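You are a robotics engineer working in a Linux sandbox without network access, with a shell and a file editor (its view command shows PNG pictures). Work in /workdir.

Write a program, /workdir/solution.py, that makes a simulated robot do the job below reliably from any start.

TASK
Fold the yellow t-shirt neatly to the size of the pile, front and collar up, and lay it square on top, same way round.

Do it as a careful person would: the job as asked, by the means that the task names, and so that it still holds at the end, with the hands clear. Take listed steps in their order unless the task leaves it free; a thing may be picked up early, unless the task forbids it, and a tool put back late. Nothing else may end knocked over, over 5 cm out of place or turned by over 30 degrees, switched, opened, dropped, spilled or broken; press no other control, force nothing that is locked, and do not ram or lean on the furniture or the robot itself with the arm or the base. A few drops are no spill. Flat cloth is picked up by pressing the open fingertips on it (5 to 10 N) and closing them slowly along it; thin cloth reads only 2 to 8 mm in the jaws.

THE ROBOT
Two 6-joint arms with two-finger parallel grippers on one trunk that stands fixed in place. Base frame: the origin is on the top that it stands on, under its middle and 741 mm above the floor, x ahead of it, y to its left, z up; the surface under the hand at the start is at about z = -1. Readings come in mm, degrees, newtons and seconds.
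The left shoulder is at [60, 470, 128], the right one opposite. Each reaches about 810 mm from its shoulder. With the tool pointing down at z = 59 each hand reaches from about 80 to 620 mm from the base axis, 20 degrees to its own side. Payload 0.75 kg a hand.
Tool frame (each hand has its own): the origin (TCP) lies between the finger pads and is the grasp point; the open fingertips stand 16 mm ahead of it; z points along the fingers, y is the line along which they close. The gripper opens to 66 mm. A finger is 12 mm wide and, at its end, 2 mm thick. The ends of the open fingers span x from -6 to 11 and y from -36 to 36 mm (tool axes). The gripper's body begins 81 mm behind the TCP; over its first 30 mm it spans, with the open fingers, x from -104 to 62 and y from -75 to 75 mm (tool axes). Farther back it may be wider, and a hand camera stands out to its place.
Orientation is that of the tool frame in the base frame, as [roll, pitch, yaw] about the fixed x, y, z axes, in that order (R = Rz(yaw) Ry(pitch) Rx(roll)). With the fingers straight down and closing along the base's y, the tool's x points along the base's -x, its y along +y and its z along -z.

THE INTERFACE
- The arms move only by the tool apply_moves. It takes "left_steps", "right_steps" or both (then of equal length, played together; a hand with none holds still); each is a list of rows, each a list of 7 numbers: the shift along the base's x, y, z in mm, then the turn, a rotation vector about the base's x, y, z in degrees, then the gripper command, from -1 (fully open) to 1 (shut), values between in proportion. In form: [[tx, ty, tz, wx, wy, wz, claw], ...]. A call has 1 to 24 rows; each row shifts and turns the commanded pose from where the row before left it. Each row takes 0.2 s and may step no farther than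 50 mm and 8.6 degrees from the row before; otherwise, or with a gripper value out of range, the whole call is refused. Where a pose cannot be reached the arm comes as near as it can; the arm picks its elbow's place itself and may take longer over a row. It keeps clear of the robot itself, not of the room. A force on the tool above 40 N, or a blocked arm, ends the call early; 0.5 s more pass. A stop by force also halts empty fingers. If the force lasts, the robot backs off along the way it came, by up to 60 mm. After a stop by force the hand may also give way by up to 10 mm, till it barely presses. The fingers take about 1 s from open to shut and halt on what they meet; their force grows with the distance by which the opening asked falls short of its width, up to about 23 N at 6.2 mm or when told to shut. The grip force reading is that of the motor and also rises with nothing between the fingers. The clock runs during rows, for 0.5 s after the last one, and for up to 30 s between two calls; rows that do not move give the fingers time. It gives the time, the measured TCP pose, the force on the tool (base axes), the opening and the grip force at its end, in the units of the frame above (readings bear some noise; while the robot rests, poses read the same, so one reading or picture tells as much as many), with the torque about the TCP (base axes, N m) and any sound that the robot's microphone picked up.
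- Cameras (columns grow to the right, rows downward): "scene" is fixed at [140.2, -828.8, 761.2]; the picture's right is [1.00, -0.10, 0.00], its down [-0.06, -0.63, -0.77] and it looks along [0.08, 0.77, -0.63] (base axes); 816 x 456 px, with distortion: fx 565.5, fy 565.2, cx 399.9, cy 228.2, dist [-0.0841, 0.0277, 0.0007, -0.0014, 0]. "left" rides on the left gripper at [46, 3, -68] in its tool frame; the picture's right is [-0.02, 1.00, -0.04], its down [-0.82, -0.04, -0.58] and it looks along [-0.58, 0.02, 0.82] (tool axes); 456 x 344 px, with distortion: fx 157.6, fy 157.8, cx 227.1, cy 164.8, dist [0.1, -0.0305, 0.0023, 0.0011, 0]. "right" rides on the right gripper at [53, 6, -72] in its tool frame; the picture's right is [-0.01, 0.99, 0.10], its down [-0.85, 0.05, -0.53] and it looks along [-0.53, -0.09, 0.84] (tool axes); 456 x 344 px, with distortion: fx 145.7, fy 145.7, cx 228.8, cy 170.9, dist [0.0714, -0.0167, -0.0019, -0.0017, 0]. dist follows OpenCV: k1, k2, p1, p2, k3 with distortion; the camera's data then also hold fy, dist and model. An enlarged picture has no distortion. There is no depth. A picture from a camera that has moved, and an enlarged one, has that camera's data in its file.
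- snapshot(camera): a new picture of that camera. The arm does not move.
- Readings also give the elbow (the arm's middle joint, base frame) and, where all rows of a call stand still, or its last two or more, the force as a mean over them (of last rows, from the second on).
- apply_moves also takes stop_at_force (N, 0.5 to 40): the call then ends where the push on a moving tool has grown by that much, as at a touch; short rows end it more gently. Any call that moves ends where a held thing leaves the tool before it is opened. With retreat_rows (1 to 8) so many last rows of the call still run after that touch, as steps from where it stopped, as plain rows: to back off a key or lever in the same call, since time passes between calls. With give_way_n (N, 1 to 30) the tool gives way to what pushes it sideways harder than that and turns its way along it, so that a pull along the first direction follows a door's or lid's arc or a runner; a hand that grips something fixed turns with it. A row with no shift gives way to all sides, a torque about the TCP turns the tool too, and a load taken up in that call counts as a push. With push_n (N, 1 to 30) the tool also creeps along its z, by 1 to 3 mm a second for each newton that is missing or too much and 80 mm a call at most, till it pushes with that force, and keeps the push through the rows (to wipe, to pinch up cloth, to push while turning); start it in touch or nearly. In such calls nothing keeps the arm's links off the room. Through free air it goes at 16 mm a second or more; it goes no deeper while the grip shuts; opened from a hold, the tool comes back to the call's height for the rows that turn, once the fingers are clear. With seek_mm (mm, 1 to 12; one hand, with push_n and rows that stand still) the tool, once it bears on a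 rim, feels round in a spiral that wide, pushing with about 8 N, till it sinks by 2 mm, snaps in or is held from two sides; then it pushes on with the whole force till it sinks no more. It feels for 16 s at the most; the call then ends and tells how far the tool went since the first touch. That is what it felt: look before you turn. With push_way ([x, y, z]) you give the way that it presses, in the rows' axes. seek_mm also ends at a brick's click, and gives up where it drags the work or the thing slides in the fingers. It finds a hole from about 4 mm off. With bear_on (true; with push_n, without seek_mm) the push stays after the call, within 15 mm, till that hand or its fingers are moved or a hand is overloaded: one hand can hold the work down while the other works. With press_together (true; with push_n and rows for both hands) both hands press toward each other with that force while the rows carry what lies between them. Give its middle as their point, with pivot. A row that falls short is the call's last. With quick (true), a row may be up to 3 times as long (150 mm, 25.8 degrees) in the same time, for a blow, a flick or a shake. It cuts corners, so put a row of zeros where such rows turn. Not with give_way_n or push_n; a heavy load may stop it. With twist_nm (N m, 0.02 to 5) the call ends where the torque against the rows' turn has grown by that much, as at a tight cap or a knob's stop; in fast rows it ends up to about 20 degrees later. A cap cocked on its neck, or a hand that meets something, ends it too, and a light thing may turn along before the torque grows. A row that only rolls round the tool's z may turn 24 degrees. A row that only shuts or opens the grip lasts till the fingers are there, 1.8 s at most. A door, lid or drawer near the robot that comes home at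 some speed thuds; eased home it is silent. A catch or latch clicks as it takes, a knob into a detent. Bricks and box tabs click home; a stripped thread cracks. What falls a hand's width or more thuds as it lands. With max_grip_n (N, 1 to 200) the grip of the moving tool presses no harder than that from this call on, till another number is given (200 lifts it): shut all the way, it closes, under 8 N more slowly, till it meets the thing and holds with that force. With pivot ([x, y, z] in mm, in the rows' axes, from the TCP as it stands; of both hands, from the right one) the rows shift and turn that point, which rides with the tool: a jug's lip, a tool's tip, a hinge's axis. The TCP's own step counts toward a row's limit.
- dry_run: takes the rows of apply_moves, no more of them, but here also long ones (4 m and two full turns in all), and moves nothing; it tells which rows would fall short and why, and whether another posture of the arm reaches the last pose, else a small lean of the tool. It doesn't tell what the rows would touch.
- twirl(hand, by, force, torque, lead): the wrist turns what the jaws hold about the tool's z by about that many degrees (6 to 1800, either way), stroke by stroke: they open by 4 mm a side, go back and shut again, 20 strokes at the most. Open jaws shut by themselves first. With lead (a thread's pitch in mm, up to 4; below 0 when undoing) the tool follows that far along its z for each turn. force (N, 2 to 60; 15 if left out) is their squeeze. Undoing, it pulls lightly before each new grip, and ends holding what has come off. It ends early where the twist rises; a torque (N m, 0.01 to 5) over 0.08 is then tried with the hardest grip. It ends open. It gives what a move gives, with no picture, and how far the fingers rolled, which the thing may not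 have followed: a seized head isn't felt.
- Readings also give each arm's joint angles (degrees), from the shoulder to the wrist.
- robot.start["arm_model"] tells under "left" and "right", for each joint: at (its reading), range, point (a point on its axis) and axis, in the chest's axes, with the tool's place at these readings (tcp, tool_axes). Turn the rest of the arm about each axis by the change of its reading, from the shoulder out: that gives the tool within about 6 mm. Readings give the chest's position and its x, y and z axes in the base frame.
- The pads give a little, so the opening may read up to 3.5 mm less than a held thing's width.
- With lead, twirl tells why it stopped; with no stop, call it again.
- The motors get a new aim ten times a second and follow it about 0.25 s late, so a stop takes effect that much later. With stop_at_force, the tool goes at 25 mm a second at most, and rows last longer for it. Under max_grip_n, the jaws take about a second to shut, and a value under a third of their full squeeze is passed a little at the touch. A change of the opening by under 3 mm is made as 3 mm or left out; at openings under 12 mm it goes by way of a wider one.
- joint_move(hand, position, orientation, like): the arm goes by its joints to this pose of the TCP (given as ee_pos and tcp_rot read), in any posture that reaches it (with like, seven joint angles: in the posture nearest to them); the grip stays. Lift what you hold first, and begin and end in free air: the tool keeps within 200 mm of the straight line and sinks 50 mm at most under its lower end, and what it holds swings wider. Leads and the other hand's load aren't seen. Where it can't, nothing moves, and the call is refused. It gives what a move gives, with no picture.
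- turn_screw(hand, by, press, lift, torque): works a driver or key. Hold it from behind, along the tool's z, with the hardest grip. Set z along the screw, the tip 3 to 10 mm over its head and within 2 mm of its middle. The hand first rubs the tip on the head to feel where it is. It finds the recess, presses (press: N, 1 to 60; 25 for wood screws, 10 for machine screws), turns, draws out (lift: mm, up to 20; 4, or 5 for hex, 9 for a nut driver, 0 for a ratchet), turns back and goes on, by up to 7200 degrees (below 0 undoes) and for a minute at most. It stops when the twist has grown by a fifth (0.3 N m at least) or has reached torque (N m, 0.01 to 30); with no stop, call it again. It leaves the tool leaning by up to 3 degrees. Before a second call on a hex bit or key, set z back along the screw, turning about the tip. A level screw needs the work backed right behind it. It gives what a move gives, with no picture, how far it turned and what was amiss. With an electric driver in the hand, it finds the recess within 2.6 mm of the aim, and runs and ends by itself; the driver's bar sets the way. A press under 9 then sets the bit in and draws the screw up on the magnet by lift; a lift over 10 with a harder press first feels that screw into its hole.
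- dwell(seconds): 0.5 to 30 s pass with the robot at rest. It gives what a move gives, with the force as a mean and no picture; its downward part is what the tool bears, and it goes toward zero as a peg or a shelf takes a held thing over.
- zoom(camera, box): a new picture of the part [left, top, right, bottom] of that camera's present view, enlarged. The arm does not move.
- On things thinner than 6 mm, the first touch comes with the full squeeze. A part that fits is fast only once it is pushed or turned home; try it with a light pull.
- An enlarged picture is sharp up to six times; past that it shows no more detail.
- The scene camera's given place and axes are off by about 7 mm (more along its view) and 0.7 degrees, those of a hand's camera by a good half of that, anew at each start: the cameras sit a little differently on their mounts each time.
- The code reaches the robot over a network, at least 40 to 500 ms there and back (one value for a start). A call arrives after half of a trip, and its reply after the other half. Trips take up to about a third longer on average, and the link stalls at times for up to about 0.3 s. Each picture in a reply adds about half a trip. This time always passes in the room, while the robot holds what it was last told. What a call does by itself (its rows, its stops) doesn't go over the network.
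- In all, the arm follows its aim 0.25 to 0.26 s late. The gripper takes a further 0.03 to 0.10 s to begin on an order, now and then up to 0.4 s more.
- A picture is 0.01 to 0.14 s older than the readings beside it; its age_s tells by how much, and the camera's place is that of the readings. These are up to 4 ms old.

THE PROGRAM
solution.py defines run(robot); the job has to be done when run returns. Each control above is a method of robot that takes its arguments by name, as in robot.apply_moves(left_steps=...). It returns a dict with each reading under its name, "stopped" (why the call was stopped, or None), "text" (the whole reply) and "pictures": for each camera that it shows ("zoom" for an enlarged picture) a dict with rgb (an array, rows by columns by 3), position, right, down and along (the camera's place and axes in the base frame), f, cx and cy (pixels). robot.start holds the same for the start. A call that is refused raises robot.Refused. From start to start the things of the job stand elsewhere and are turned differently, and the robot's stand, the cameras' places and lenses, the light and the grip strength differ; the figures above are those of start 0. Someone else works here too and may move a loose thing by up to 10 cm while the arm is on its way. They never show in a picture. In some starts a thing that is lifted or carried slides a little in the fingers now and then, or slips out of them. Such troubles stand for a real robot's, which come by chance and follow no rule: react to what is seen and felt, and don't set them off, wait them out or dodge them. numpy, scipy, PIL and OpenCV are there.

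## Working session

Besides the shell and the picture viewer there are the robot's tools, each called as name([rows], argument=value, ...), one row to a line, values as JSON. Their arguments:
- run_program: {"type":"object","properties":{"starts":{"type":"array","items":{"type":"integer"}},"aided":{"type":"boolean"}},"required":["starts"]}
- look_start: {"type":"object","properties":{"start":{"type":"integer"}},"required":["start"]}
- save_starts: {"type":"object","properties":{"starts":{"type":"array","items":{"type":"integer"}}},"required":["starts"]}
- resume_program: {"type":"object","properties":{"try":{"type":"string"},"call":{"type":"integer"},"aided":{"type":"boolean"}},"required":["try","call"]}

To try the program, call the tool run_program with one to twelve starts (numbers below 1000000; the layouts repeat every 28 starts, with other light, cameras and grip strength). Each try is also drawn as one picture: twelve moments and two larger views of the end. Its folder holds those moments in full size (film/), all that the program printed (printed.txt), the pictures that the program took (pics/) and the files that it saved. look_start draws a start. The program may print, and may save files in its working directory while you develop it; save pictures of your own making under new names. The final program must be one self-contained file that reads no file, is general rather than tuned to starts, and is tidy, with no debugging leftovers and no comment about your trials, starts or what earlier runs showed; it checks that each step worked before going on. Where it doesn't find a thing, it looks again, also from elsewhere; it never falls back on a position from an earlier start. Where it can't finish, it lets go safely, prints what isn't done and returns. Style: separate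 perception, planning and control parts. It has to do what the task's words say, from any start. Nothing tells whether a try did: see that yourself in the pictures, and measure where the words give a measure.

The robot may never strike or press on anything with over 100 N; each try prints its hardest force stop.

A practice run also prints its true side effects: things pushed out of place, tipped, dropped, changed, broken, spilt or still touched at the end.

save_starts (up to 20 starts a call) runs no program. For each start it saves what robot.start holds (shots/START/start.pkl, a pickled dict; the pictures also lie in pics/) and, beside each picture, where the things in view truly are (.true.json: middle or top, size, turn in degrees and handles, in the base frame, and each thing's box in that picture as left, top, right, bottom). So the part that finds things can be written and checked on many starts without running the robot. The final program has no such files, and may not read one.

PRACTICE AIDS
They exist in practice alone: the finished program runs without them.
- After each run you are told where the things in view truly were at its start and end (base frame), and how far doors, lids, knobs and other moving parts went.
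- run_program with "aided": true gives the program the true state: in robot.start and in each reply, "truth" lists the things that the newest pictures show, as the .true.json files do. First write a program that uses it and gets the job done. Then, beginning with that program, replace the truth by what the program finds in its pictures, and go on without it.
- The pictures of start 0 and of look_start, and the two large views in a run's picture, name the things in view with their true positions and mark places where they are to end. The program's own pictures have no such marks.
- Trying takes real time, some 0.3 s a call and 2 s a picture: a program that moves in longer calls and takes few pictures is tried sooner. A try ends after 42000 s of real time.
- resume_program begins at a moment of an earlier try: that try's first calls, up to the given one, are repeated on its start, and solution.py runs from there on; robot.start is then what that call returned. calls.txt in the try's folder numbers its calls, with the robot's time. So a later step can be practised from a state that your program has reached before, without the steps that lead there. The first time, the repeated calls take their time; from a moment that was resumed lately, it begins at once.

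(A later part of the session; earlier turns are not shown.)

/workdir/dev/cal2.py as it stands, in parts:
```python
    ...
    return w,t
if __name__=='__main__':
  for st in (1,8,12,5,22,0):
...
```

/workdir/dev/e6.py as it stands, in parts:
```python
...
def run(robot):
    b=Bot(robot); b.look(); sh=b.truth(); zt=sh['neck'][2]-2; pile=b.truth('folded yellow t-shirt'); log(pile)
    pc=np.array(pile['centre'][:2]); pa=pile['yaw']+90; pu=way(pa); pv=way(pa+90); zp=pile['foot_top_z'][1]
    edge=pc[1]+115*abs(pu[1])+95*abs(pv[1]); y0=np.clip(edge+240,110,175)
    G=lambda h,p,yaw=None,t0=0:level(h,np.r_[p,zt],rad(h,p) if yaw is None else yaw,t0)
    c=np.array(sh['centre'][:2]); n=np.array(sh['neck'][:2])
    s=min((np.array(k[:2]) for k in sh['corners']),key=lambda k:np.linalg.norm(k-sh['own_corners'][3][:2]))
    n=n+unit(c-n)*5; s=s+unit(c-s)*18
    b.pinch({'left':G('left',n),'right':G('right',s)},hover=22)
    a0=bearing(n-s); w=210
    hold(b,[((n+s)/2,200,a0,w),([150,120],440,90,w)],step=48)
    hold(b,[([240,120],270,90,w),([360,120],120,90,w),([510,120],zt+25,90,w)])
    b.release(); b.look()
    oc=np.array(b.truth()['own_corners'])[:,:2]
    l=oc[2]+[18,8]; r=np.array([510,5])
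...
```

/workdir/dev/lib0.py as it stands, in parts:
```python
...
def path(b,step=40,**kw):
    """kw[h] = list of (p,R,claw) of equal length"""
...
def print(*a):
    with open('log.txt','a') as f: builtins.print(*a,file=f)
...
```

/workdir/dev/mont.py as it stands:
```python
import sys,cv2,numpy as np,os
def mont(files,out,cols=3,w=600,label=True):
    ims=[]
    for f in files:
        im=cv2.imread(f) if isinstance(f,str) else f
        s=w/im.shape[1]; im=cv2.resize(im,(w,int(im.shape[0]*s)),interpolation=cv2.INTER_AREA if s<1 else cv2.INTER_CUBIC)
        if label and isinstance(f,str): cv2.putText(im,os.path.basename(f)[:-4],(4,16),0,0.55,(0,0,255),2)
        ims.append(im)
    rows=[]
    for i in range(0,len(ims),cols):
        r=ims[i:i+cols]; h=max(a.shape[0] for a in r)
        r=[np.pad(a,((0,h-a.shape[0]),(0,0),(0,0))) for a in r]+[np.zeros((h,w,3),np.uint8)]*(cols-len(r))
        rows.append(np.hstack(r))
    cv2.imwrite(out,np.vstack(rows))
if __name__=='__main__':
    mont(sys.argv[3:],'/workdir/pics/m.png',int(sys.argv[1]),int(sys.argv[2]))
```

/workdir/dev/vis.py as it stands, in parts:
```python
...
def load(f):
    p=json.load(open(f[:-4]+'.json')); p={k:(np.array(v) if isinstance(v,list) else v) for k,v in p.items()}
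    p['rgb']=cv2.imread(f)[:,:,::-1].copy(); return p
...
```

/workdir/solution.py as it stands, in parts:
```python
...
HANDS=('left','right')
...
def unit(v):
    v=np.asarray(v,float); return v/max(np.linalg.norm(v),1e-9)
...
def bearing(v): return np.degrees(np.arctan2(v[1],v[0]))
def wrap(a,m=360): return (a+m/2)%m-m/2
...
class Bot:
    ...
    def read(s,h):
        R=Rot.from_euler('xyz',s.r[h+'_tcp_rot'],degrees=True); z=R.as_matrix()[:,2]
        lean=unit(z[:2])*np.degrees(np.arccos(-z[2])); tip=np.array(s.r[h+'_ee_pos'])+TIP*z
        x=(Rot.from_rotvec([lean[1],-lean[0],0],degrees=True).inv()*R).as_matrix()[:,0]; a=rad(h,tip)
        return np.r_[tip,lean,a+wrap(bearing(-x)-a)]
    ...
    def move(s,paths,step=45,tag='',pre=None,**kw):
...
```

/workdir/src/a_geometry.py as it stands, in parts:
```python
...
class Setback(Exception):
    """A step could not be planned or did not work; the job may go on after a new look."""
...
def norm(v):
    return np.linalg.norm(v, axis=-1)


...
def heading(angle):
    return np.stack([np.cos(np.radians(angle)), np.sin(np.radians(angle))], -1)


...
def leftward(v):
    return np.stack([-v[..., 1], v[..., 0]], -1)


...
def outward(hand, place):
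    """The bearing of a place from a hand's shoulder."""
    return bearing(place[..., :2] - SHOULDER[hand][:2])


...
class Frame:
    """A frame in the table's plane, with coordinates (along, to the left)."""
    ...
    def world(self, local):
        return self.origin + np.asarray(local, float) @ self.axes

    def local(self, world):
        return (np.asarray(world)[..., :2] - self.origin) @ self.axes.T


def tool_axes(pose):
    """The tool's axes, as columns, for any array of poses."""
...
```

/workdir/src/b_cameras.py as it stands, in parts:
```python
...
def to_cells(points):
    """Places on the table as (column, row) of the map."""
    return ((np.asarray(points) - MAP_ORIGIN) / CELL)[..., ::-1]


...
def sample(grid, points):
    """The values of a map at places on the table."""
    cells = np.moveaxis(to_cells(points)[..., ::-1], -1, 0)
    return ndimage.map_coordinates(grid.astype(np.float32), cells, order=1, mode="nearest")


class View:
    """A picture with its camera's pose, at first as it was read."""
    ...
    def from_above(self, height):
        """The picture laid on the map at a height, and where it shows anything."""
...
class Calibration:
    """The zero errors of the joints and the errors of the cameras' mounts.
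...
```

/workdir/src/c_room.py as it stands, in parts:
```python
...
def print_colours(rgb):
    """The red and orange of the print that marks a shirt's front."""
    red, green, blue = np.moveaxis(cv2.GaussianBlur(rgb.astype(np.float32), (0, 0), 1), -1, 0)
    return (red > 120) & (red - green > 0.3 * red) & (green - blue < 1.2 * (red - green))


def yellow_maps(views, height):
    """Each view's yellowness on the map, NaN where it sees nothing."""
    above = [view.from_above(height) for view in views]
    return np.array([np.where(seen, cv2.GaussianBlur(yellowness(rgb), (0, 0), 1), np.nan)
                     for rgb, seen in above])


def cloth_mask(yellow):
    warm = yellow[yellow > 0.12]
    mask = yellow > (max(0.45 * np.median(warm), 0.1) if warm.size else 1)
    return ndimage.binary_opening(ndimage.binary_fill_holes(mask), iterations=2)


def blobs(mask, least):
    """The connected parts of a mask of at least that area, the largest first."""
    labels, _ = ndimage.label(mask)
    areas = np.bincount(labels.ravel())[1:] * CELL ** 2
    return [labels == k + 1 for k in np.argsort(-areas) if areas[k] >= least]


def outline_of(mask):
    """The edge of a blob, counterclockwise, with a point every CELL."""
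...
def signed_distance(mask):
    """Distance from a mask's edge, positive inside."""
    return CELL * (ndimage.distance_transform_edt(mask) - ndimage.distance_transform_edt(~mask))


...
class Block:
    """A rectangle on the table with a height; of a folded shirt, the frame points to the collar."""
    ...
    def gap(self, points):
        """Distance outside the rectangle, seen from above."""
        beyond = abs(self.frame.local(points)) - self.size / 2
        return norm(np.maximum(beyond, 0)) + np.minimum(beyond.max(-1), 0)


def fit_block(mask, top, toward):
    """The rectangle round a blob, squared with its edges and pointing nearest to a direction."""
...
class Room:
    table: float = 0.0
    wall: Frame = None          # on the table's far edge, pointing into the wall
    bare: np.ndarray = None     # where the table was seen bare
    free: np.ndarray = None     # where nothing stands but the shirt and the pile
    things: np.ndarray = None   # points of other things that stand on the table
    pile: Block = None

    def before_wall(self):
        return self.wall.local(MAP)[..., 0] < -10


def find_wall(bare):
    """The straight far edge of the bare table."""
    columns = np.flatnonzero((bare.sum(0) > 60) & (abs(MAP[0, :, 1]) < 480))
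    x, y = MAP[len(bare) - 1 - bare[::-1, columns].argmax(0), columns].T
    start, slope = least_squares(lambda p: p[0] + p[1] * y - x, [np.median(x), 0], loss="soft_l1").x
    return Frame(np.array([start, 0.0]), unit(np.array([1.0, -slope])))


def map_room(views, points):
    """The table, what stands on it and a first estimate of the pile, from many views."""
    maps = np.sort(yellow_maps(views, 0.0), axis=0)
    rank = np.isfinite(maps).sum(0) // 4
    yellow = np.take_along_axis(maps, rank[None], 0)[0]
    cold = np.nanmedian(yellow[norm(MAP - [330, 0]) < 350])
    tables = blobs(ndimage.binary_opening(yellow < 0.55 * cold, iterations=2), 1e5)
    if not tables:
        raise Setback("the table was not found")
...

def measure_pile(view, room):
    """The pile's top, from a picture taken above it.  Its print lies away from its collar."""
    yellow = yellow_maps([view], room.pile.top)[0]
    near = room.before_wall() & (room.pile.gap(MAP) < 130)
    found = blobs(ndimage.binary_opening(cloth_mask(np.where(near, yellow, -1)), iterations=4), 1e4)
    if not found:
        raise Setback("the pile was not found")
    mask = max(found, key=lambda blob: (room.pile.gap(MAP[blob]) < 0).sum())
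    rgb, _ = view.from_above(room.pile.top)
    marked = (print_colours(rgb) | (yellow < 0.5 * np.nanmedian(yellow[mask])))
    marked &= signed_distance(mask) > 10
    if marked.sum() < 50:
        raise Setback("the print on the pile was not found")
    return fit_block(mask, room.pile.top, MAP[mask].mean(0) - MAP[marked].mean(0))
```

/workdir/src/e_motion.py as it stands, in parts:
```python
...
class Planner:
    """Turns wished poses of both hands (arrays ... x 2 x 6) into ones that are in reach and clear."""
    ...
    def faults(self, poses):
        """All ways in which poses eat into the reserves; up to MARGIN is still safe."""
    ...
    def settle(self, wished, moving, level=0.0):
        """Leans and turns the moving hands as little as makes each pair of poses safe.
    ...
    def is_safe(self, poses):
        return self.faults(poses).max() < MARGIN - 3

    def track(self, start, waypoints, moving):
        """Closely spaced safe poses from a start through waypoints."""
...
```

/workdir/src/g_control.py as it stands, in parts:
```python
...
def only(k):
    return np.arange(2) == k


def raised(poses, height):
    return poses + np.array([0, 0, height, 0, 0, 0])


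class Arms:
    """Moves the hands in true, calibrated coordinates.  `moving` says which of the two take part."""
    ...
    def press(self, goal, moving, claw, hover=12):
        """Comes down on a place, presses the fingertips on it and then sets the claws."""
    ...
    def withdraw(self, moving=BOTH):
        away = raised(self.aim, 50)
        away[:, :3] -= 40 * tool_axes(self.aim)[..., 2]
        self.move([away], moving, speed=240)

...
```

View /workdir/pics/m.png

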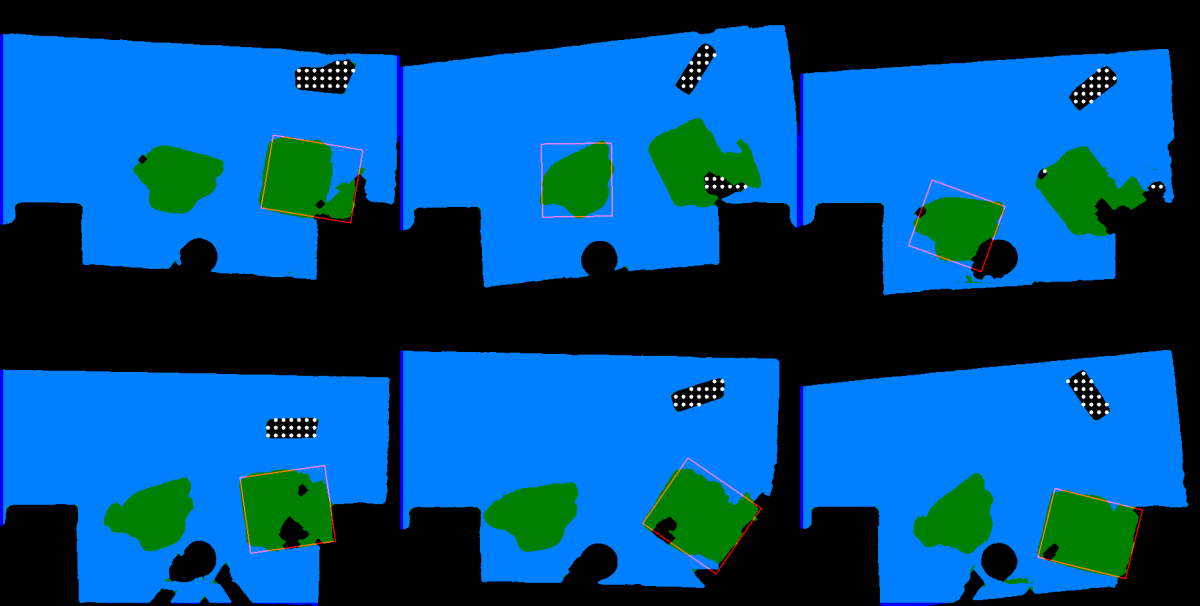

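```bash
cd /workdir && python - <<'E'
s=open('src/c_room.py').read()
a=s.index('def map_room'); b=s.index('def measure_pile')
s=s[:a]+'''def carve(views, height):
    """The yellowness that most views agree on, so that what stands up casts no shadow."""
    maps = np.sort(yellow_maps(views, height), axis=0)
    return np.take_along_axis(maps, np.isfinite(maps).sum(0)[None] // 4, 0)[0]


def map_room(views, points):
    """The table, what stands on it and a first estimate of the pile, from many views."""
    yellow = carve(views, 0.0)
    cold = np.nanmedian(yellow[norm(MAP - [330, 0]) < 350])
    tables = blobs(ndimage.binary_opening(yellow < 0.5 * cold, iterations=2), 1e5)
    if not tables:
        raise Setback("the table was not found")
    room = Room(wall=find_wall(tables[0]), bare=tables[0])
    inside = room.before_wall() & (abs(MAP[..., 1]) < 520) & (MAP[..., 0] > -70)
    cloth = ndimage.binary_closing(cloth_mask(np.where(inside, yellow, -1)), iterations=8)
    on_cloth = signed_distance(ndimage.binary_fill_holes(cloth))

    # The pile is the stretch of cloth whose points lie most nearly at one height.
    points = points[(sample(on_cloth, points[:, :2]) > 0) & (abs(points[:, 2] - 85) < 70)]
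    if len(points) < 30:
        raise Setback("the pile was not found")
    seeds = points[::len(points) // 400 + 1]
    near = norm(seeds[:, None, :2] - points[:, :2]) < 110
    even = near & (abs(seeds[:, None, 2] - points[:, 2]) < 6)
    flat = points[even[(even.sum(1) / (near.sum(1) + 30)).argmax()]]
    top, middle = np.median(flat[:, 2]), flat[:, :2].mean(0)
    tops = cloth_mask(np.where(inside & (norm(MAP - middle) < 220), carve(views, top), -1))
    tops = blobs(ndimage.binary_opening(tops, iterations=5), 1e4)
    if not tops:
        raise Setback("the pile was not found")
    room.pile = fit_block(min(tops, key=lambda blob: norm(MAP[blob].mean(0) - middle)), top, heading(0))

    others = inside & (room.wall.local(MAP)[..., 0] < -20) & (MAP[..., 0] > 200) & ~room.bare
    others = ndimage.binary_opening(others & (on_cloth < -30) & (room.pile.gap(MAP) > 30), iterations=4)
    room.things = MAP[::12, ::12][others[::12, ::12]]
    return room


'''+s[b:]
s=s.replace("    free: np.ndarray = None     # where nothing stands but the shirt and the pile\n","")
open('src/c_room.py','w').write(s)
E
cat > src/d_shirt.py <<'E'
# ======================================================================================
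# Perception: the shirt
# ======================================================================================

@dataclass
class Corner:
    index: int
    place: np.ndarray
    inward: np.ndarray
    sharpness: float


class Shirt:
    """The shirt's outline on the table, and whether its print shows."""

    def __init__(self, views, room):
        maps = yellow_maps(views, room.table + 3)
        for view, yellow in zip(views, maps):
            share = (room.pile.top - room.table) / (view.place[2] - room.table)
            for part in (share, share / 2):
                yellow[room.pile.gap(MAP + part * (view.place[:2] - MAP)) < 12] = np.nan
        inside = room.before_wall() & (room.pile.gap(MAP) > 16) & (MAP[..., 0] > -70)
        inside &= (norm(MAP) > 45) & (abs(MAP[..., 1]) < 540)
        found = blobs(cloth_mask(np.where(inside, np.fmin.reduce(maps), -1)), 1.2e4)
        if not found:
            raise Setback("the shirt was not found")
        self.mask = found[0]
        self.edge, self.depth = outline_of(self.mask), signed_distance(self.mask)
        self.centre, self.area = MAP[self.mask].mean(0), self.mask.sum() * CELL ** 2
        above = [view.from_above(room.table + 3) for view in views]
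        self.printed = max((print_colours(rgb) & seen & self.mask).sum()
                           for rgb, seen in above) * CELL ** 2 > 150
        self.corners = self.find_corners()

    def corner_at(self, index, reach=14):
        before, place, after = self.edge[(index + np.array([-reach, 0, reach])) % len(self.edge)]
        return Corner(index, place, leftward(unit(after - before)),
                      wrap(bearing(after - place) - bearing(place - before)))

    def find_corners(self):
        corners = [self.corner_at(i) for i in range(len(self.edge))]
        peaks = ndimage.maximum_filter1d([c.sharpness for c in corners], 25, mode="wrap")
        return [c for c, peak in zip(corners, peaks) if c.sharpness >= max(peak, 28)]

    def corner_near(self, place):
        return min(self.corners, key=lambda c: norm(c.place - place) - 0.3 * c.sharpness)

    def corner_far(self, place):
        return max(self.corners, key=lambda c: norm(c.place - place) + 0.2 * c.sharpness)

    def stretch(self, first, last):
        """The edge from one index on to another."""
        return self.edge[(first + np.arange((last - first) % len(self.edge) + 1)) % len(self.edge)]

    def tips(self):
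        """The two pointed ends that lie farthest apart."""
        return max(combinations(self.corners, 2), key=lambda pair: norm(pair[0].place - pair[1].place)
                   + 0.5 * (pair[0].sharpness + pair[1].sharpness))

    def sleeves(self, held):
        """Both sleeves' ends, after the shirt was laid out by two places of which one is a sleeve.

        The other sleeve shows by the notch of its armpit.
        """
        hull = np.sort(cv2.convexHull(self.edge.astype(np.float32), returnPoints=False).ravel())
        notches = []
        for first, last in zip(hull, np.roll(hull, -1)):
            part = self.stretch(first, last)
            depth = Frame(part[0], unit(part[-1] - part[0])).local(part)[:, 1].max()
            ends = [self.corner_near(end) for end in part[[0, -1]]]
            ends = [end for end in ends if norm(held - end.place).min() > 110]
            if depth > 10 and ends:
                cuff = min(ends, key=lambda end: norm(held - end.place).min())
                notches.append((depth * len(ends), cuff))
        if not notches:
            return None
        cuff = max(notches, key=lambda notch: notch[0])[1]
        other = held[norm(held - cuff.place).argmax()]
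        return cuff, self.corner_near(other + 20 * unit(other - self.centre))

    def hem(self, width, facing):
        """The ends of a straight edge of about that width between two square corners."""
        best, best_score = None, 0.45
        for a in self.corners:
            for b in self.corners:
                length = norm(b.place - a.place)
                if not 0.72 * width < length < 1.15 * width:
                    continue
                frame = Frame(a.place, unit(b.place - a.place))
                bow = abs(frame.local(self.stretch(a.index, b.index))[:, 1]).max()
                grid = np.stack(np.meshgrid([-35, 20, length - 20, length + 35], np.arange(20, 140, 10)), -1)
                cover = sample(self.mask, frame.world(grid)).mean(0) @ [-0.5, 0.5, 0.5, -0.5]
                score = (cover - bow / 150 - abs(length / width - 1)
                         - 0.5 * (1 + leftward(frame.along) @ facing))
                if score > best_score:
                    best, best_score = (a, b), score
        return best


E
cat > src/f_plans.py <<'E'
# ======================================================================================
# Planning: where to look, where to take the shirt and where to bring it
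# ======================================================================================

# A t-shirt's usual measures, in lengths and widths of a folded one.
SHIRT_LENGTH, BODY_WIDTH, SLEEVE_SPAN = 1.92, 1.7, 2.5
LOOK = np.array([[310, 360, 410, 14, -8, -90], [300, -150, 390, 8, 12, 90]], float)
ASIDE = np.array([[270, 450, 360, 16, 0, -45], [270, -450, 360, 16, 0, 45]], float)


def survey_poses(k, shift):
    """Poses high over the table that work all joints of an arm while its camera looks down."""
    side, poses = (-1, 1)[k], []
    for x, y, z, out, across, turn in [
            (230, -470, 380, 22, 0, 90), (370, -400, 380, 8, 5, 115), (200, -320, 390, 18, 0, 0),
            (120, -260, 350, 12, 0, -55), (250, -240, 260, -12, 0, 10), (150, -120, 370, 12, 0, -50),
            (230, -60, 270, 0, -5, -10), (330, -20, 340, 30, 0, 60), (370, -170, 290, -5, 22, 105),
            (330, -120, 400, 16, 0, 35), (290, -260, 410, 14, -8, 70)]:
        place = np.array([x + shift, side * y, z - shift])
        radial = outward(HANDS[k], place)
        lean = out * heading(radial) + side * across * heading(radial + 90)
        poses.append(np.r_[place, lean, radial + side * turn])
    return poses


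def pose_over_pile(k, pile, mount):
    """A pose that puts a hand's camera straight above the pile."""
    radial = outward(HANDS[k], pile.frame.origin)
    yaw = radial + (90, -90)[k]
    pose = np.r_[pile.frame.origin, pile.top + 420, 22 * heading(radial) - 9 * heading(yaw), yaw]
    pose[:3] -= tool_axes(pose) @ mount
    return pose


def bare_spot(room):
    """A place for the left hand to feel the table's height."""
    score = np.minimum(signed_distance(room.bare), 110) - 0.2 * norm(MAP - [380, 200])
    return MAP[np.unravel_index(score.argmax(), score.shape)]


def choose_place(room):
    """Where the shirt is to lie flat: a frame at the middle of its hem, pointing to its collar."""
    length, width = room.pile.size * [SHIRT_LENGTH, 0.5]
    half = [(0, BODY_WIDTH), (0.3, BODY_WIDTH), (0.55, 0.85 * SLEEVE_SPAN), (0.8, SLEEVE_SPAN),
            (0.93, BODY_WIDTH), (1, 0.6)]
    shape = [(a * length, side * b * width) for a, b in half for side in (1, -1)]

    def cost(frame):
        points = frame.world(shape)
        plate = np.maximum(points[:, 0] - 160, 370 - abs(points[:, 1]))
        gaps = [room.pile.gap(points) - 35, norm(points) - 90, plate - 10,
                -room.wall.local(points)[:, 0] - 45]
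        gaps += [norm(points[:, None] - room.things).min(1) - 70] if len(room.things) else []
        middle_line = frame.world([(0, width), (0.75 * length, -40)])
        gaps.append(690 - norm(middle_line - SHOULDER["right"][:2]))
        return ((np.minimum(np.concatenate(gaps), 0) ** 2).sum() - 2 * frame.origin[0]
                + 0.5 * frame.world((length / 2, 0))[1] + bearing(-frame.along) ** 2)

    return min((Frame(np.array([x, y], float), -heading(angle)) for x in range(480, 581, 10)
                for y in range(40, 241, 10) for angle in range(-15, 11, 5)), key=cost)


def grips(planner, rest, places, closings, height, moving):
    """Poses for pinching at places with the jaws closing along directions, and how awkward they are."""
    radial = np.array([outward(hand, place) for hand, place in zip(HANDS, places)])
    yaws = radial + wrap(bearing(closings) + 90 - radial, 180)
    other_way = -180 * np.sign(yaws - radial)
    wished = np.array([np.where(moving[:, None], np.c_[places, [height] * 2, np.zeros((2, 2)),
                                                        yaws + other_way * flip], rest)
                       for flip in ((0, 0), (0, 1), (1, 0), (1, 1))])
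    poses = planner.settle(wished, moving, level=1.5 * moving)
    strain = (0.5 * norm(poses[..., 3:5]) + abs(poses - wished)[..., 5]
              + 0.3 * abs(poses[..., 5] - radial) + 170 * abs(tool_axes(poses)[..., 2, 1]))
    costs = strain @ moving + 30 * planner.faults(poses).max(-1)
    return poses[costs.argmin()], costs.min()


def holding_poses(start, stations):
    """Poses of both hands for stations (middle, height, bearing from right to left, width)."""
    first, poses = bearing(start[0] - start[1]), []
    for middle, height, angle, width in stations:
        places = middle + np.outer([0.5, -0.5], width * heading(angle))
        radial = np.array([outward(hand, place) for hand, place in zip(HANDS, places)])
        yaws = np.clip(start[:, 5] + wrap(angle - first), radial - 100, radial + 100)
        poses.append(np.c_[places, [height] * 2, np.zeros((2, 2)), yaws])
    return poses


def laying_stations(end, direction, travel, length, width, floor):
    """From where cloth of a length hangs free, down along a slope that draws it out flat."""
    return [(end - (1 - part) * travel * heading(direction), floor + 18 + drop * length,
             direction + 90, width)
            for part, drop in ((0, 1), (0.25, 0.64), (0.58, 0.27), (0.82, 0.09), (1, 0))]


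E
cat > src/h_job.py <<'E'
# ======================================================================================
# The job
# ======================================================================================

class Job:
    def __init__(self, robot):
        self.calibration = Calibration(robot.start)
        self.planner = Planner(Room())
        self.arms = Arms(robot, self.calibration, self.planner)

    @property
    def room(self):
        return self.planner.room

    def survey(self, shift=0):
        arms = self.arms
        arms.move([ASIDE], speed=500)
        views = [arms.view("scene")]
        for k, hand in enumerate(HANDS):
            for pose in survey_poses(k, shift):
                arms.move([[pose, pose]], only(k), speed=500)
                views.append(arms.view(hand))
            arms.move([ASIDE], only(k), speed=500)
        points = self.calibration.fit(views)
        arms.aim = arms.poses()
        self.planner.room = map_room(views[1:], points)
        self.look_at_pile()
        self.feel_table()

    def view_of_pile(self):
        k = int(self.room.pile.frame.origin[1] < 0)
        poses = ASIDE.copy()
        poses[k] = pose_over_pile(k, self.room.pile, self.calibration.mounts[HANDS[k]][0])
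        self.arms.claws[:] = OPEN
        self.arms.move([poses], speed=500)
        return self.arms.view(HANDS[k])

    def look_at_pile(self):
        for _ in range(3):
            before = self.room.pile.frame.origin
            self.room.pile = measure_pile(self.view_of_pile(), self.room)
            if norm(self.room.pile.frame.origin - before) < 20:
                return

    def feel_table(self):
        spot = bare_spot(self.room)
        across = heading(outward("left", spot) + 90)
        goal, _ = grips(self.planner, self.arms.aim, np.array([spot] * 2), np.array([across] * 2), -5, only(0))
        self.arms.claws[0] = 0.6
        self.arms.press(goal, only(0), 0.6, hover=25)
        self.room.table = self.arms.poses()[0, 2]
        self.arms.withdraw(only(0))

    def look(self):
        self.arms.claws[:] = OPEN
        self.arms.move([LOOK], speed=500)
        return Shirt([self.arms.view(hand) for hand in HANDS], self.room)

    def take(self, corners, inset=20, ordered=False):
        options = []
        for pair in [corners] if ordered else [corners, corners[::-1]]:
            inward = np.array([corner.inward for corner in pair])
            places = np.array([corner.place for corner in pair]) + inset * inward
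            goal, cost = grips(self.planner, self.arms.aim, places, inward, self.room.table, BOTH)
            options.append((cost + 2 * abs(wrap(bearing(places[0] - places[1]) - 90)), goal))
        goal = min(options, key=lambda option: option[0])[1]
        if not self.planner.is_safe(goal):
            raise Setback("the hands cannot get at the shirt there")
        self.arms.pinch(goal)
        return goal

    def spread(self, start, end, direction, travel, length, width):
        floor = self.room.table
        stations = laying_stations(end, direction, travel, length, width, floor)
        middle, angle = start[:, :2].mean(0), 90 + wrap(bearing(start[0] - start[1]) - 90)
        apart = norm((start[0] - start[1])[:2])
        lift = [(middle + part * (stations[0][0] - middle), floor + rise * length,
                 angle + part * (direction + 90 - angle), apart + rise * (width - apart))
                for part, rise in ((0.1, 0.5), (0.4, 0.95), (0.7, 1.0))]
        poses = holding_poses(start, lift + stations)
        self.arms.carry(poses[:4], speed=240)
        self.arms.carry(poses[4:])
        held = self.arms.poses()[:, :2]
        self.arms.let_go()
        return held

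    def stage1(self):
        shirt = self.look()
        length, width = self.room.pile.size
        self.place = place = choose_place(self.room)
        start = self.take(shirt.tips())
        self.held = self.spread(start, place.world((45, 0)), bearing(-place.along), 370, 1.87 * length,
                                norm((start[0] - start[1])[:2]))

    def stage2(self):
        shirt = self.look()
        length, width = self.room.pile.size
        sleeves = shirt.sleeves(self.held)
        if not sleeves:
            raise Setback("no sleeves")
        start = self.take(sleeves)
        self.held = self.spread(start, np.array([322, 245]), 90 - 180, -250, 1.6 * length, 2.22 * width)

    def stage3(self):
        shirt = self.look()
        length, width = self.room.pile.size
        hem = shirt.hem(BODY_WIDTH * width, heading(-90))
        if not hem:
            raise Setback("no hem")
        start = self.take(hem, ordered=True)
        end = self.place.world((15, 0))
        self.held = self.spread(start, end, bearing(-self.place.along), end[0] - 85, SHIRT_LENGTH * length,
                                BODY_WIDTH * width - 30)


E
sed -i 's/np.array(\[322, 245\]), 90 - 180, -250,/np.array([322, 245]), -90, -250,/' src/h_job.py
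cat > dev/hook.py <<'E'
# ---------------------------------------------------------------- development harness
import sys, types, pickle, time, json, os, traceback, glob, builtins
np.set_printoptions(precision=1, suppress=True, linewidth=220)
_m=types.ModuleType('sol'); sys.modules['sol']=_m
for _k,_v in list(globals().items()):
    if isinstance(_v,type) and _v.__module__==__name__: _v.__module__='sol'; setattr(_m,_k,_v)
def log(*a):
    with open('log.txt','a') as f: builtins.print(*a,file=f)
class Spy:
    def __init__(s,robot): s._r=robot; s.start=robot.start; s.Refused=robot.Refused; s.n=0; s.truth=robot.start.get('truth')
    def __getattr__(s,k):
        def f(**kw):
            s.n+=1; t=time.time()
            try: r=getattr(s._r,k)(**kw)
            except s.Refused as e: log('  REFUSED',e); raise
            if r.get('truth'): s.truth=r['truth']
            if k=='apply_moves':
                A=s.job.arms; A.reading=r; P=A.poses(); who='/'.join(x.name for x in traceback.extract_stack()[-5:-2])
                for i,h in enumerate(HANDS):
                    if h+'_steps' in kw: log('  #%d [%.0f] t%.0f'%(s.n,time.time()-t,r['t']),who,len(kw[h+'_steps']),h[0],A.aim[i].round().astype(int),'err',(P[i]-A.aim[i])[:3],'F',r[h+'_force'],'op',r[h+'_opening'])
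                ex=[l[:170] for l in r['text'].split('\n') if ':' in l and not any(l.startswith(k) for k in('t:','left_','right_','chest','left joints','right joints'))]
                if ex or r['stopped']: log('   !!',r['stopped'],ex)
            return r
        return f
def _wrap(owner,name,post):
    old=owner[name] if isinstance(owner,dict) else getattr(owner,name)
    def new(*a,**k):
        r=None
        try: r=old(*a,**k); return r
        finally: post(a,r)
    owner.__setitem__(name,new) if isinstance(owner,dict) else setattr(owner,name,new)
def instrument(robot):
    spy=Spy(robot)
    def save(kind,**d):
        d.update(state={k:v for k,v in spy.job.__dict__.items() if k!='arms'},truth=spy.truth,aim=spy.job.arms.aim,claws=spy.job.arms.claws,reading={k:v for k,v in spy.job.arms.reading.items() if k!='pictures'})
        pickle.dump(d,open('%03d_%s.pkl'%(spy.n,kind),'wb')); log('SAVED',spy.n,kind)
    _wrap(Shirt,'__init__',lambda a,r:save('look',views=a[1]))
    _wrap(globals(),'map_room',lambda a,r:(save('survey',views=a[0],points=a[1]),log({k:v for k,v in spy.job.calibration.errors.items()})))
    _wrap(Job,'view_of_pile',lambda a,r:save('pile',views=[r]))
    _wrap(Setback,'__init__',lambda a,r:log('SETBACK',a[1:]))
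    old=Job.__init__
    def init(job,rb):
        spy.job=job
        if robot.start.get('t',1)==0: return old(job,rb)
        f=open('/workdir/dev/resume.txt').read().split()[0]; d=pickle.load(open(f,'rb')); job.__dict__.update(d['state']); spy.n=int(os.path.basename(f)[:3])
        spy.start=d['reading']; job.arms=Arms(spy,job.calibration,job.planner); job.arms.aim=d['aim']; job.arms.claws=d['claws']
    Job.__init__=init
    return spy
E
cat > dev/main.py <<'E'
def run(robot):
    job=Job(instrument(robot))
    try:
        job.survey(); log(job.room.pile,job.room.table,job.room.wall,choose_place(job.room))
        job.stage1(); job.stage2(); job.stage3(); job.look()
    except Setback as e:
        print('setback',e)
E
cat > dev/build.sh <<'E'
cd /workdir; cat src/[a-h]_*.py dev/hook.py dev/${1:-main}.py > solution.py; python -m py_compile solution.py
E
cat > dev/env.py <<'E'
import glob,sys
sys.path.insert(0,'/workdir/dev')
from mont import mont
exec(compile(''.join(open(f).read() for f in sorted(glob.glob('/workdir/src/[a-h]_*.py'))+['/workdir/dev/hook.py']),'/workdir/solution.py','exec'))
E
cat > dev/t_room.py <<'E'
from env import *
ims=[]
for st in (1,8,12,5,22,0):
    D,P=pickle.load(open(f'/tmp/views{st}.pkl','rb')); V=[]
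    for d in D: v=View.__new__(View); v.__dict__=d; V.append(v)
    t=time.time(); r=map_room(V[1:],P); print(st,'%.1f'%(time.time()-t),r.wall.origin,r.pile.frame.origin,bearing(r.pile.frame.along).round(),r.pile.size,r.pile.top.round(),len(r.things))
    r.pile.size=np.array([225,189.]); r.table=-6; pl=Planner(r); place=choose_place(r); print('   place',place.origin,bearing(-place.along))
    class A:
        def carry(s,w,speed=0):
            try: s.aim=pl.track(s.aim,w,BOTH)[-1]
            except Setback: S=pl.settle(np.array(w),BOTH); print('FAIL',S,pl.faults(S).max(-1),pl.faults(S).argmax(-1)); s.aim=S[-1]
        def poses(s): return s.aim
        def let_go(s): pass
        def pinch(s,g): s.aim=LOOK; s.carry([raised(g,80),g])
    j=Job.__new__(Job); j.planner=pl; j.arms=A(); j.arms.aim=LOOK
    C=lambda x,y,a:Corner(0,np.array([x,y],float),heading(a),90)
    g=j.take([C(120,240,-90),C(230,40,135)]); j.spread(g,place.world((45,0)),bearing(-place.along),370,420,210); j.arms.carry([LOOK])
    g=j.take([C(260,270,-45),C(520,-20,135)]); j.spread(g,np.array([322,245]),-90,-250,360,420); j.arms.carry([LOOK])
    g=j.take([C(160,-40,45),C(480,-40,135)],ordered=True); print(g); e=place.world((15,0)); j.spread(g,e,bearing(-place.along),e[0]-85,432,290); j.arms.carry([LOOK])
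pl=Planner(Room())
for k in (0,1):
    a=ASIDE.copy()
    for p in survey_poses(k,0):
        b=a.copy(); b[k]=p; a=pl.track(a,[b],only(k))[-1]
        if abs(a-b).max()>2: print(k,p,a[k])
E
sh dev/build.sh; cd dev; python t_room.py
```

```text
1 4.0 [659.8   0. ] [ 245.  -299.7] -8.0 [221.3 194.4] 49.0 24
   place [580.  70.] 0.0
[[174.1 -25.9  -6.    0.    0.  -45. ]
 [465.9 -25.9  -6.    3.1   3.1  45. ]]
8 4.1 [665.6   0. ] [ 294.8 -272.4] 29.0 [216.2 189.8] 52.0 13
   place [580.  70.] -5.0
[[174.1 -25.9  -6.    0.    0.  -45. ]
 [465.9 -25.9  -6.    3.1   3.1  45. ]]
12 3.9 [611.9   0. ] [ 210.2 -247.5] 38.0 [208.6 182. ] 48.0 18
   place [530. 130.] 0.0
[[174.1 -25.9  -6.    0.    0.  -45. ]
 [465.9 -25.9  -6.    3.1   3.1  45. ]]
5 4.5 [579.9   0. ] [ 163.3 -227.6] 11.0 [220.  195.9] 54.0 20
   place [520. 140.] 0.0
[[174.1 -25.9  -6.    0.    0.  -45. ]
 [465.9 -25.9  -6.    3.1   3.1  45. ]]
22 4.5 [637.7   0. ] [ 149.1 -270.6] -29.0 [213.4 191.4] 54.0 18
   place [580.  70.] 0.0
[[174.1 -25.9  -6.    0.    0.  -45. ]
 [465.9 -25.9  -6.    3.1   3.1  45. ]]
0 4.4 [601.9   0. ] [  96.8 -235.5] -11.0 [211.6 196.5] 54.0 18
   place [530. 120.] 0.0
[[174.1 -25.9  -6.    0.    0.  -45. ]
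 [465.9 -25.9  -6.    3.1   3.1  45. ]]
0 [230. 470. 380.  22.   0. -90.] [230. 470. 380.  16.   0. -90.]
0 [330.  120.  400.    9.8 -12.7 -87.4] [330.  120.  400.   14.2 -18.3 -87.4]
1 [ 230. -470.  380.   22.    0.   90.] [ 230. -470.  380.   16.    0.   90.]
1 [ 330.  -120.   400.     9.8   12.7   87.4] [ 330.  -120.   400.    14.1   18.3   87.4]
```

```bash
cd /workdir && sed -i 's/range(480, 581, 10)/range(480, 551, 10)/' src/f_plans.py && sh dev/build.sh
```

```text
(no output)
```

run_program(starts=[8], aided=true)

```text
start 8: the program ran to its end; ended at 116 s after 80 calls; force stops 0; side effects: none; picture: runs/013_start8/film.png
truly, at the start (base frame, mm): yellow t-shirt middle [247.0, 51.0, 22.0], its own corners (two of the hem, then the upper outer ends) [[266.0, 48.0, -2.0], [220.0, 97.0, -2.0], [191.0, 127.0, 2.0], [327.0, -7.0, -2.0]], the middle of its top edge [222.0, 163.0, -2.0], 24% lying open; folded yellow t-shirt middle [295.0, -275.0, 49.0], turned -65.0 degrees; folded yellow t-shirt middle [305.0, -273.0, 27.0], turned -64.0 degrees; folded yellow t-shirt middle [298.0, -269.0, 7.0], turned -67.0 degrees; price sign middle [581.0, -307.0, 48.0], turned -33.0 degrees
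truly, at the end (base frame, mm): yellow t-shirt middle [342.0, 179.0, 6.0], its own corners (two of the hem, then the upper outer ends) [[99.0, 142.0, 6.0], [158.0, 168.0, 0.0], [499.0, 174.0, -2.0], [383.0, -11.0, -1.0]], the middle of its top edge [520.0, 189.0, -2.0], 56% lying open; folded yellow t-shirt middle [295.0, -275.0, 49.0], turned -65.0 degrees; folded yellow t-shirt middle [305.0, -273.0, 27.0], turned -64.0 degrees; folded yellow t-shirt middle [298.0, -269.0, 7.0], turned -67.0 degrees
setback no hem
```

```bash
cd /workdir && cut -c1-200 runs/013_start8/log.txt | tail -n +22
```

```text
  #40 [1] t35 run/survey/move 5 r [330 -20 340  15  26 119] err [ 1.8  2.9 -5.8] F [-3.5, -4.4, -3.7] op 66.0
  #42 [1] t37 run/survey/move 4 r [ 370 -170  290  -18   13  149] err [0.4 3.7 7.6] F [-0.2, -0.2, 0.5] op 66.0
  #44 [1] t39 run/survey/move 5 r [ 330 -120  400   14   18   87] err [ 3.7  1.8 -7. ] F [3.9, 3.5, 4.4] op 66.0
  #46 [1] t41 run/survey/move 3 r [ 290 -260  410   16    4  112] err [-3.7 -0.7 -1.4] F [1.6, 2.5, 3.8] op 66.0
  #48 [1] t43 run/survey/move 5 r [ 270 -450  360   16    0   45] err [ 1.5 -2.5  6.6] F [0.8, 0.7, 3.0] op 66.0
SAVED 48 survey
{'scene': array([-0.7, -0.2, -0.1,  7.3,  8.2, -1.7,  0. ,  0. ,  0. ,  0. ,  0. ,  0. ]), 'left': array([ 0.4,  0.5,  0.3,  6.5, -0.7, -3.2, -1. ,  0. ,  0.4,  4.5,  3.9,  1.4]), 'right': array([-0.1
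  #49 [8] t57 new/view_of_pile/move 7 l [270 450 360  16   0 -45] err [-0.5  3.   1.4] F [2.1, 0.4, 1.7] op 66.0
  #49 [8] t57 new/view_of_pile/move 7 r [ 331 -273  384   10   21  -48] err [-0.2 -3.7 -3.4] F [-2.4, -1.7, -4.4] op 66.0
SAVED 50 pile
  #51 [1] t59 feel_table/press/move 6 l [382 200  75   0   0 -40] err [-4.5  8.2 -1.8] F [-3.5, 3.5, 0.3] op 13.6
  #52 [1] t60 feel_table/press/move 2 l [382 200  26   0   0 -40] err [ 1.8 -1.   2.8] F [0.4, 0.2, 1.8] op 13.6
  #53 [1] t61 press/trim/move 1 l [380 201  18   0   0 -40] err [ 2.  -1.3  2. ] F [1.0, -0.7, 1.6] op 13.6
  #54 [2] t64 survey/feel_table/press 10 l [380 201  18   0   0 -40] err [  0.7  -1.3 -21.4] F [-3.2, 2.8, 15.7] op 13.6
  #55 [1] t65 feel_table/withdraw/move 2 l [380 201  82   0   0 -40] err [ -0.6   0.5 -15.7] F [0.2, 0.9, -2.2] op 13.6
Block(frame=Frame(origin=array([ 291.7, -265.1]), along=array([0.9, 0.4])), size=array([209.5, 181.5]), top=np.float64(53.92908941177336)) -3.279988781789399 Frame(origin=array([655.6,   0. ]), along=
  #56 [2] t67 stage1/look/move 8 l [310 360 410  14  -8 -90] err [ 5.1 -4.1 -5.9] F [-0.8, 0.2, -2.6] op 66.0
  #56 [2] t67 stage1/look/move 8 r [ 300 -150  390    8   12   90] err [0.3 2.9 0.6] F [-2.9, -5.0, -6.2] op 66.0
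SAVED 58 look
  #59 [2] t70 pinch/press/move 6 l [ 179  163   77    0    0 -153] err [-0.3 -6.3  0.5] F [0.4, -0.5, 1.9] op 42.8
  #59 [2] t70 pinch/press/move 6 r [331  -5  77   0   0  66] err [-8.4 -8.5 -6. ] F [-3.5, -5.7, -1.8] op 42.8
  #60 [4] t71 pinch/press/move 2 l [ 179  163   15    0    0 -153] err [-1.9 -3.2  0.8] F [-0.1, -1.3, 1.9] op 42.8
  #60 [4] t71 pinch/press/move 2 r [331  -5  15   0   0  66] err [-1.4  2.1  3.1] F [0.3, 1.0, 1.7] op 42.8
  #61 [9] t72 press/trim/move 1 l [ 181  166    9    0    0 -153] err [-2.9 -1.1  0.9] F [0.2, -1.7, 1.0] op 42.8
  #61 [9] t72 press/trim/move 1 r [333  -7   7   0   0  66] err [-2.6  3.6  2.4] F [0.2, 1.8, 1.7] op 42.8
  #62 [94] t78 take/pinch/press 7 l [ 181  166    9    0    0 -153] err [-2.  -3.8 -7.2] F [1.1, -2.3, 8.9] op 5.8
  #62 [94] t78 take/pinch/press 7 r [333  -7   7   0   0  66] err [-6.9  7.8 -6. ] F [-1.4, 0.6, 9.1] op 6.5
  #63 [41] t82 spread/carry/move 13 l [ 135  204  407    3  -10 -174] err [-0.2 -4.  -4.3] F [0.4, -0.4, -2.0] op 3.1
  #63 [41] t82 spread/carry/move 13 r [135 -24 407   4  26  24] err [  3.6   7.5 -12.4] F [0.6, 2.8, -0.1] op 4.8
  #64 [46] t87 spread/carry/move 19 l [ 505  204   15    0    0 -131] err [-11.2  -2.6  -3.9] F [-5.6, 2.8, 0.4] op 3.1
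  #64 [46] t87 spread/carry/move 19 r [505 -24  15   9   9  24] err [-8.7  3.5 -8.9] F [-6.7, -5.7, 0.9] op 4.8
  #65 [12] t88 spread/let_go/grip 1 l [ 505  204   15    0    0 -131] err [-8.5  0.6 -5.5] F [-5.9, 3.3, 1.4] op 42.8
  #65 [12] t88 spread/let_go/grip 1 r [505 -24  15   9   9  24] err [ -5.8   2.8 -11.8] F [2.5, 3.2, 2.0] op 42.5
  #66 [7] t89 let_go/withdraw/move 2 l [ 505  204  105    0    0 -131] err [ -8.3   1.  -20. ] F [0.0, 0.5, -2.2] op 42.8
  #66 [7] t89 let_go/withdraw/move 2 r [499 -30 104  11  11  24] err [ -5.1  -2.4 -25.2] F [1.2, 1.7, -2.0] op 42.5
  #67 [4] t91 stage2/look/move 6 l [310 360 410  14  -8 -90] err [ 0.7 -1.3 -7.2] F [0.0, -0.5, -3.7] op 66.0
  #67 [4] t91 stage2/look/move 6 r [ 300 -150  390    8   12   90] err [ 4.5  6.5 -7.8] F [-0.3, -1.2, -3.2] op 65.6
SAVED 69 look
  #70 [1] t94 pinch/press/move 7 l [498 230  77   0   0  13] err [-4.5  4.5 -3.7] F [-5.8, 3.6, -1.6] op 42.8
  #70 [1] t94 pinch/press/move 7 r [213  54  77   0   0  96] err [ 1.2 -6.1 -0.3] F [-1.9, -6.5, -1.5] op 42.5
  #71 [2] t95 pinch/press/move 2 l [498 230  15   0   0  13] err [-1.2  0.2  7.1] F [0.8, -0.6, 1.8] op 42.8
  #71 [2] t95 pinch/press/move 2 r [213  54  15   0   0  96] err [0.7 0.4 4.2] F [0.3, 1.0, 0.9] op 42.5
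  #72 [5] t96 press/trim/move 1 l [499 230   3   0   0  13] err [-1.8 -0.3  6.8] F [1.0, -0.2, 2.0] op 42.8
  #72 [5] t96 press/trim/move 1 r [212  54   6   0   0  96] err [1.3 1.  4.4] F [0.9, 0.6, 1.4] op 42.5
  #73 [63] t103 take/pinch/press 7 l [499 230   3   0   0  13] err [-1.1 -3.1 -4. ] F [2.0, -2.7, 8.2] op 3.4
  #73 [63] t103 take/pinch/press 7 r [212  54   6   0   0  96] err [ 4.9  3.7 -8.1] F [1.5, 2.6, 7.6] op 3.1
  #74 [32] t107 spread/carry/move 18 l [523  -5 350  40 -41 -19] err [ -1.1  -2.9 -11.3] F [-6.7, 6.5, -4.3] op 3.1
  #74 [32] t107 spread/carry/move 18 r [121  -5 350   2  17  64] err [  4.9   8.6 -11.2] F [1.8, 0.0, -2.1] op 3.1
  #75 [25] t110 spread/carry/move 12 l [523 245  15   4   0 -21] err [ -6.6  -4.5 -12.1] F [4.9, -3.3, 0.3] op 3.1
  #75 [25] t110 spread/carry/move 12 r [121 245  15   3  37  64] err [ 7.  -0.8 -4.8] F [0.7, -2.8, 1.3] op 3.1
  #76 [11] t112 spread/let_go/grip 1 l [523 245  15   4   0 -21] err [ -5.3  -1.6 -13.4] F [5.6, -3.6, -0.2] op 43.2
  #76 [11] t112 spread/let_go/grip 1 r [121 245  15   3  37  64] err [ 1.9 -0.5 -6.8] F [0.6, -4.8, 1.2] op 42.8
  #77 [7] t113 let_go/withdraw/move 3 l [521 245 105   4   0 -21] err [ -5.    0.3 -16.6] F [0.6, -0.5, -2.4] op 43.2
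  #77 [7] t113 let_go/withdraw/move 3 r [118 221  97   3  37  64] err [ -0.   2. -24.] F [1.1, 9.9, -0.9] op 42.8
  #78 [1] t115 stage3/look/move 7 l [310 360 410  14  -8 -90] err [ 2.9  0.2 -2.7] F [-0.4, -0.3, -3.2] op 66.0
  #78 [1] t115 stage3/look/move 7 r [ 300 -150  390    8   12   90] err [-4.2 12.4 -3.3] F [-4.0, -4.5, -5.9] op 66.0
SAVED 80 look
SETBACK ('no hem',)
```

```bash
cd /workdir && cat > dev/looks.py <<'E'
from env import *
def fused(views,z):
    A=[v.from_above(z) for v in views]
    w=np.array([s*(1/(norm(MAP-v.place[:2])+150))**8 for (a,s),v in zip(A,views)])+1e-40
    return (sum(a*x[...,None] for (a,s),x in zip(A,w))/w.sum(0)[...,None]*np.any([s for a,s in A],0)[...,None]).astype(np.uint8)[:,:,::-1].copy()
def crop(im,x=(0,620),y=(-180,440),k=1):
    a=(to_cells([x[0],y[0]])*k).astype(int); b=(to_cells([x[1],y[1]])*k).astype(int)
    return im[max(a[1],0):b[1],max(a[0],0):b[0]][::-1,::-1].copy()
def mark(im,p,c,r=3): cv2.circle(im,tuple(to_cells(np.array(p[:2])).round().astype(int)),r,c,-1)
def line(im,ps,c,closed=False): cv2.polylines(im,[(to_cells(np.array(ps))*8).round().astype(np.int32)],closed,c,1,cv2.LINE_AA,3)
def tr(d,n='yellow t-shirt'):
    t=[t for t in d['truth'] or [] if t['name']==n]; return max(t,key=lambda t:t['centre'][2]) if t else None
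def rect(b): return b.frame.world(b.size/2*np.array([[1,1],[1,-1],[-1,-1],[-1,1]]))
def draw(f,extra=None,**kw):
    d=pickle.load(open(f,'rb')); room=d['state']['planner'].room
    if 'pile' in os.path.basename(f):
        im=fused(d['views'],room.pile.top); line(im,rect(room.pile),(0,0,255),True); t=tr(d,'folded yellow t-shirt'); c=room.pile.frame.origin
        if t: line(im,rect(Block(Frame(np.array(t['centre'][:2]),heading(t['yaw'])),np.array(t['size'][:2]),0)),(255,0,255),True)
        im=crop(im,c[0]+np.array([-200,200]),c[1]+np.array([-200,200]))
    else:
        im=fused(d['views'],room.table+3); t=tr(d)
        if t:
            for p in t['own_corners'][:2]: mark(im,p,(0,0,255))
            for p in t['own_corners'][2:]: mark(im,p,(255,0,255))
            mark(im,t['neck'],(255,0,0))
        if extra: extra(im,d,room)
        im=crop(im,**kw)
    cv2.putText(im,f.split('start')[1].split('_')[0],(4,14),0,0.45,(255,255,255),1); return im
def runs(r): return sorted([x for q in r.split(',') for x in glob.glob(f'/workdir/runs/{q}'+('' if 'start' in q else '_*'))],key=lambda r:int(r.split('start')[1]))
if __name__=='__main__':
    ks=None if sys.argv[2]=='all' else [int(k) for k in sys.argv[2].split(',')]; ims=[]
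    for r in runs(sys.argv[1]):
        fs=sorted(glob.glob(r+'/*_look.pkl')+(glob.glob(r+'/*_pile.pkl') if ks is None else []))
        ims+=[draw(f) for f in fs] if ks is None else [draw(fs[k]) if -len(fs)<=k<len(fs) else np.zeros((310,310,3),np.uint8) for k in ks]
    mont(ims,'/workdir/pics/m.png',int(sys.argv[3]),int(sys.argv[4]))
E
cd dev && python looks.py 013 all 4 420
```

```text
(no output)
```

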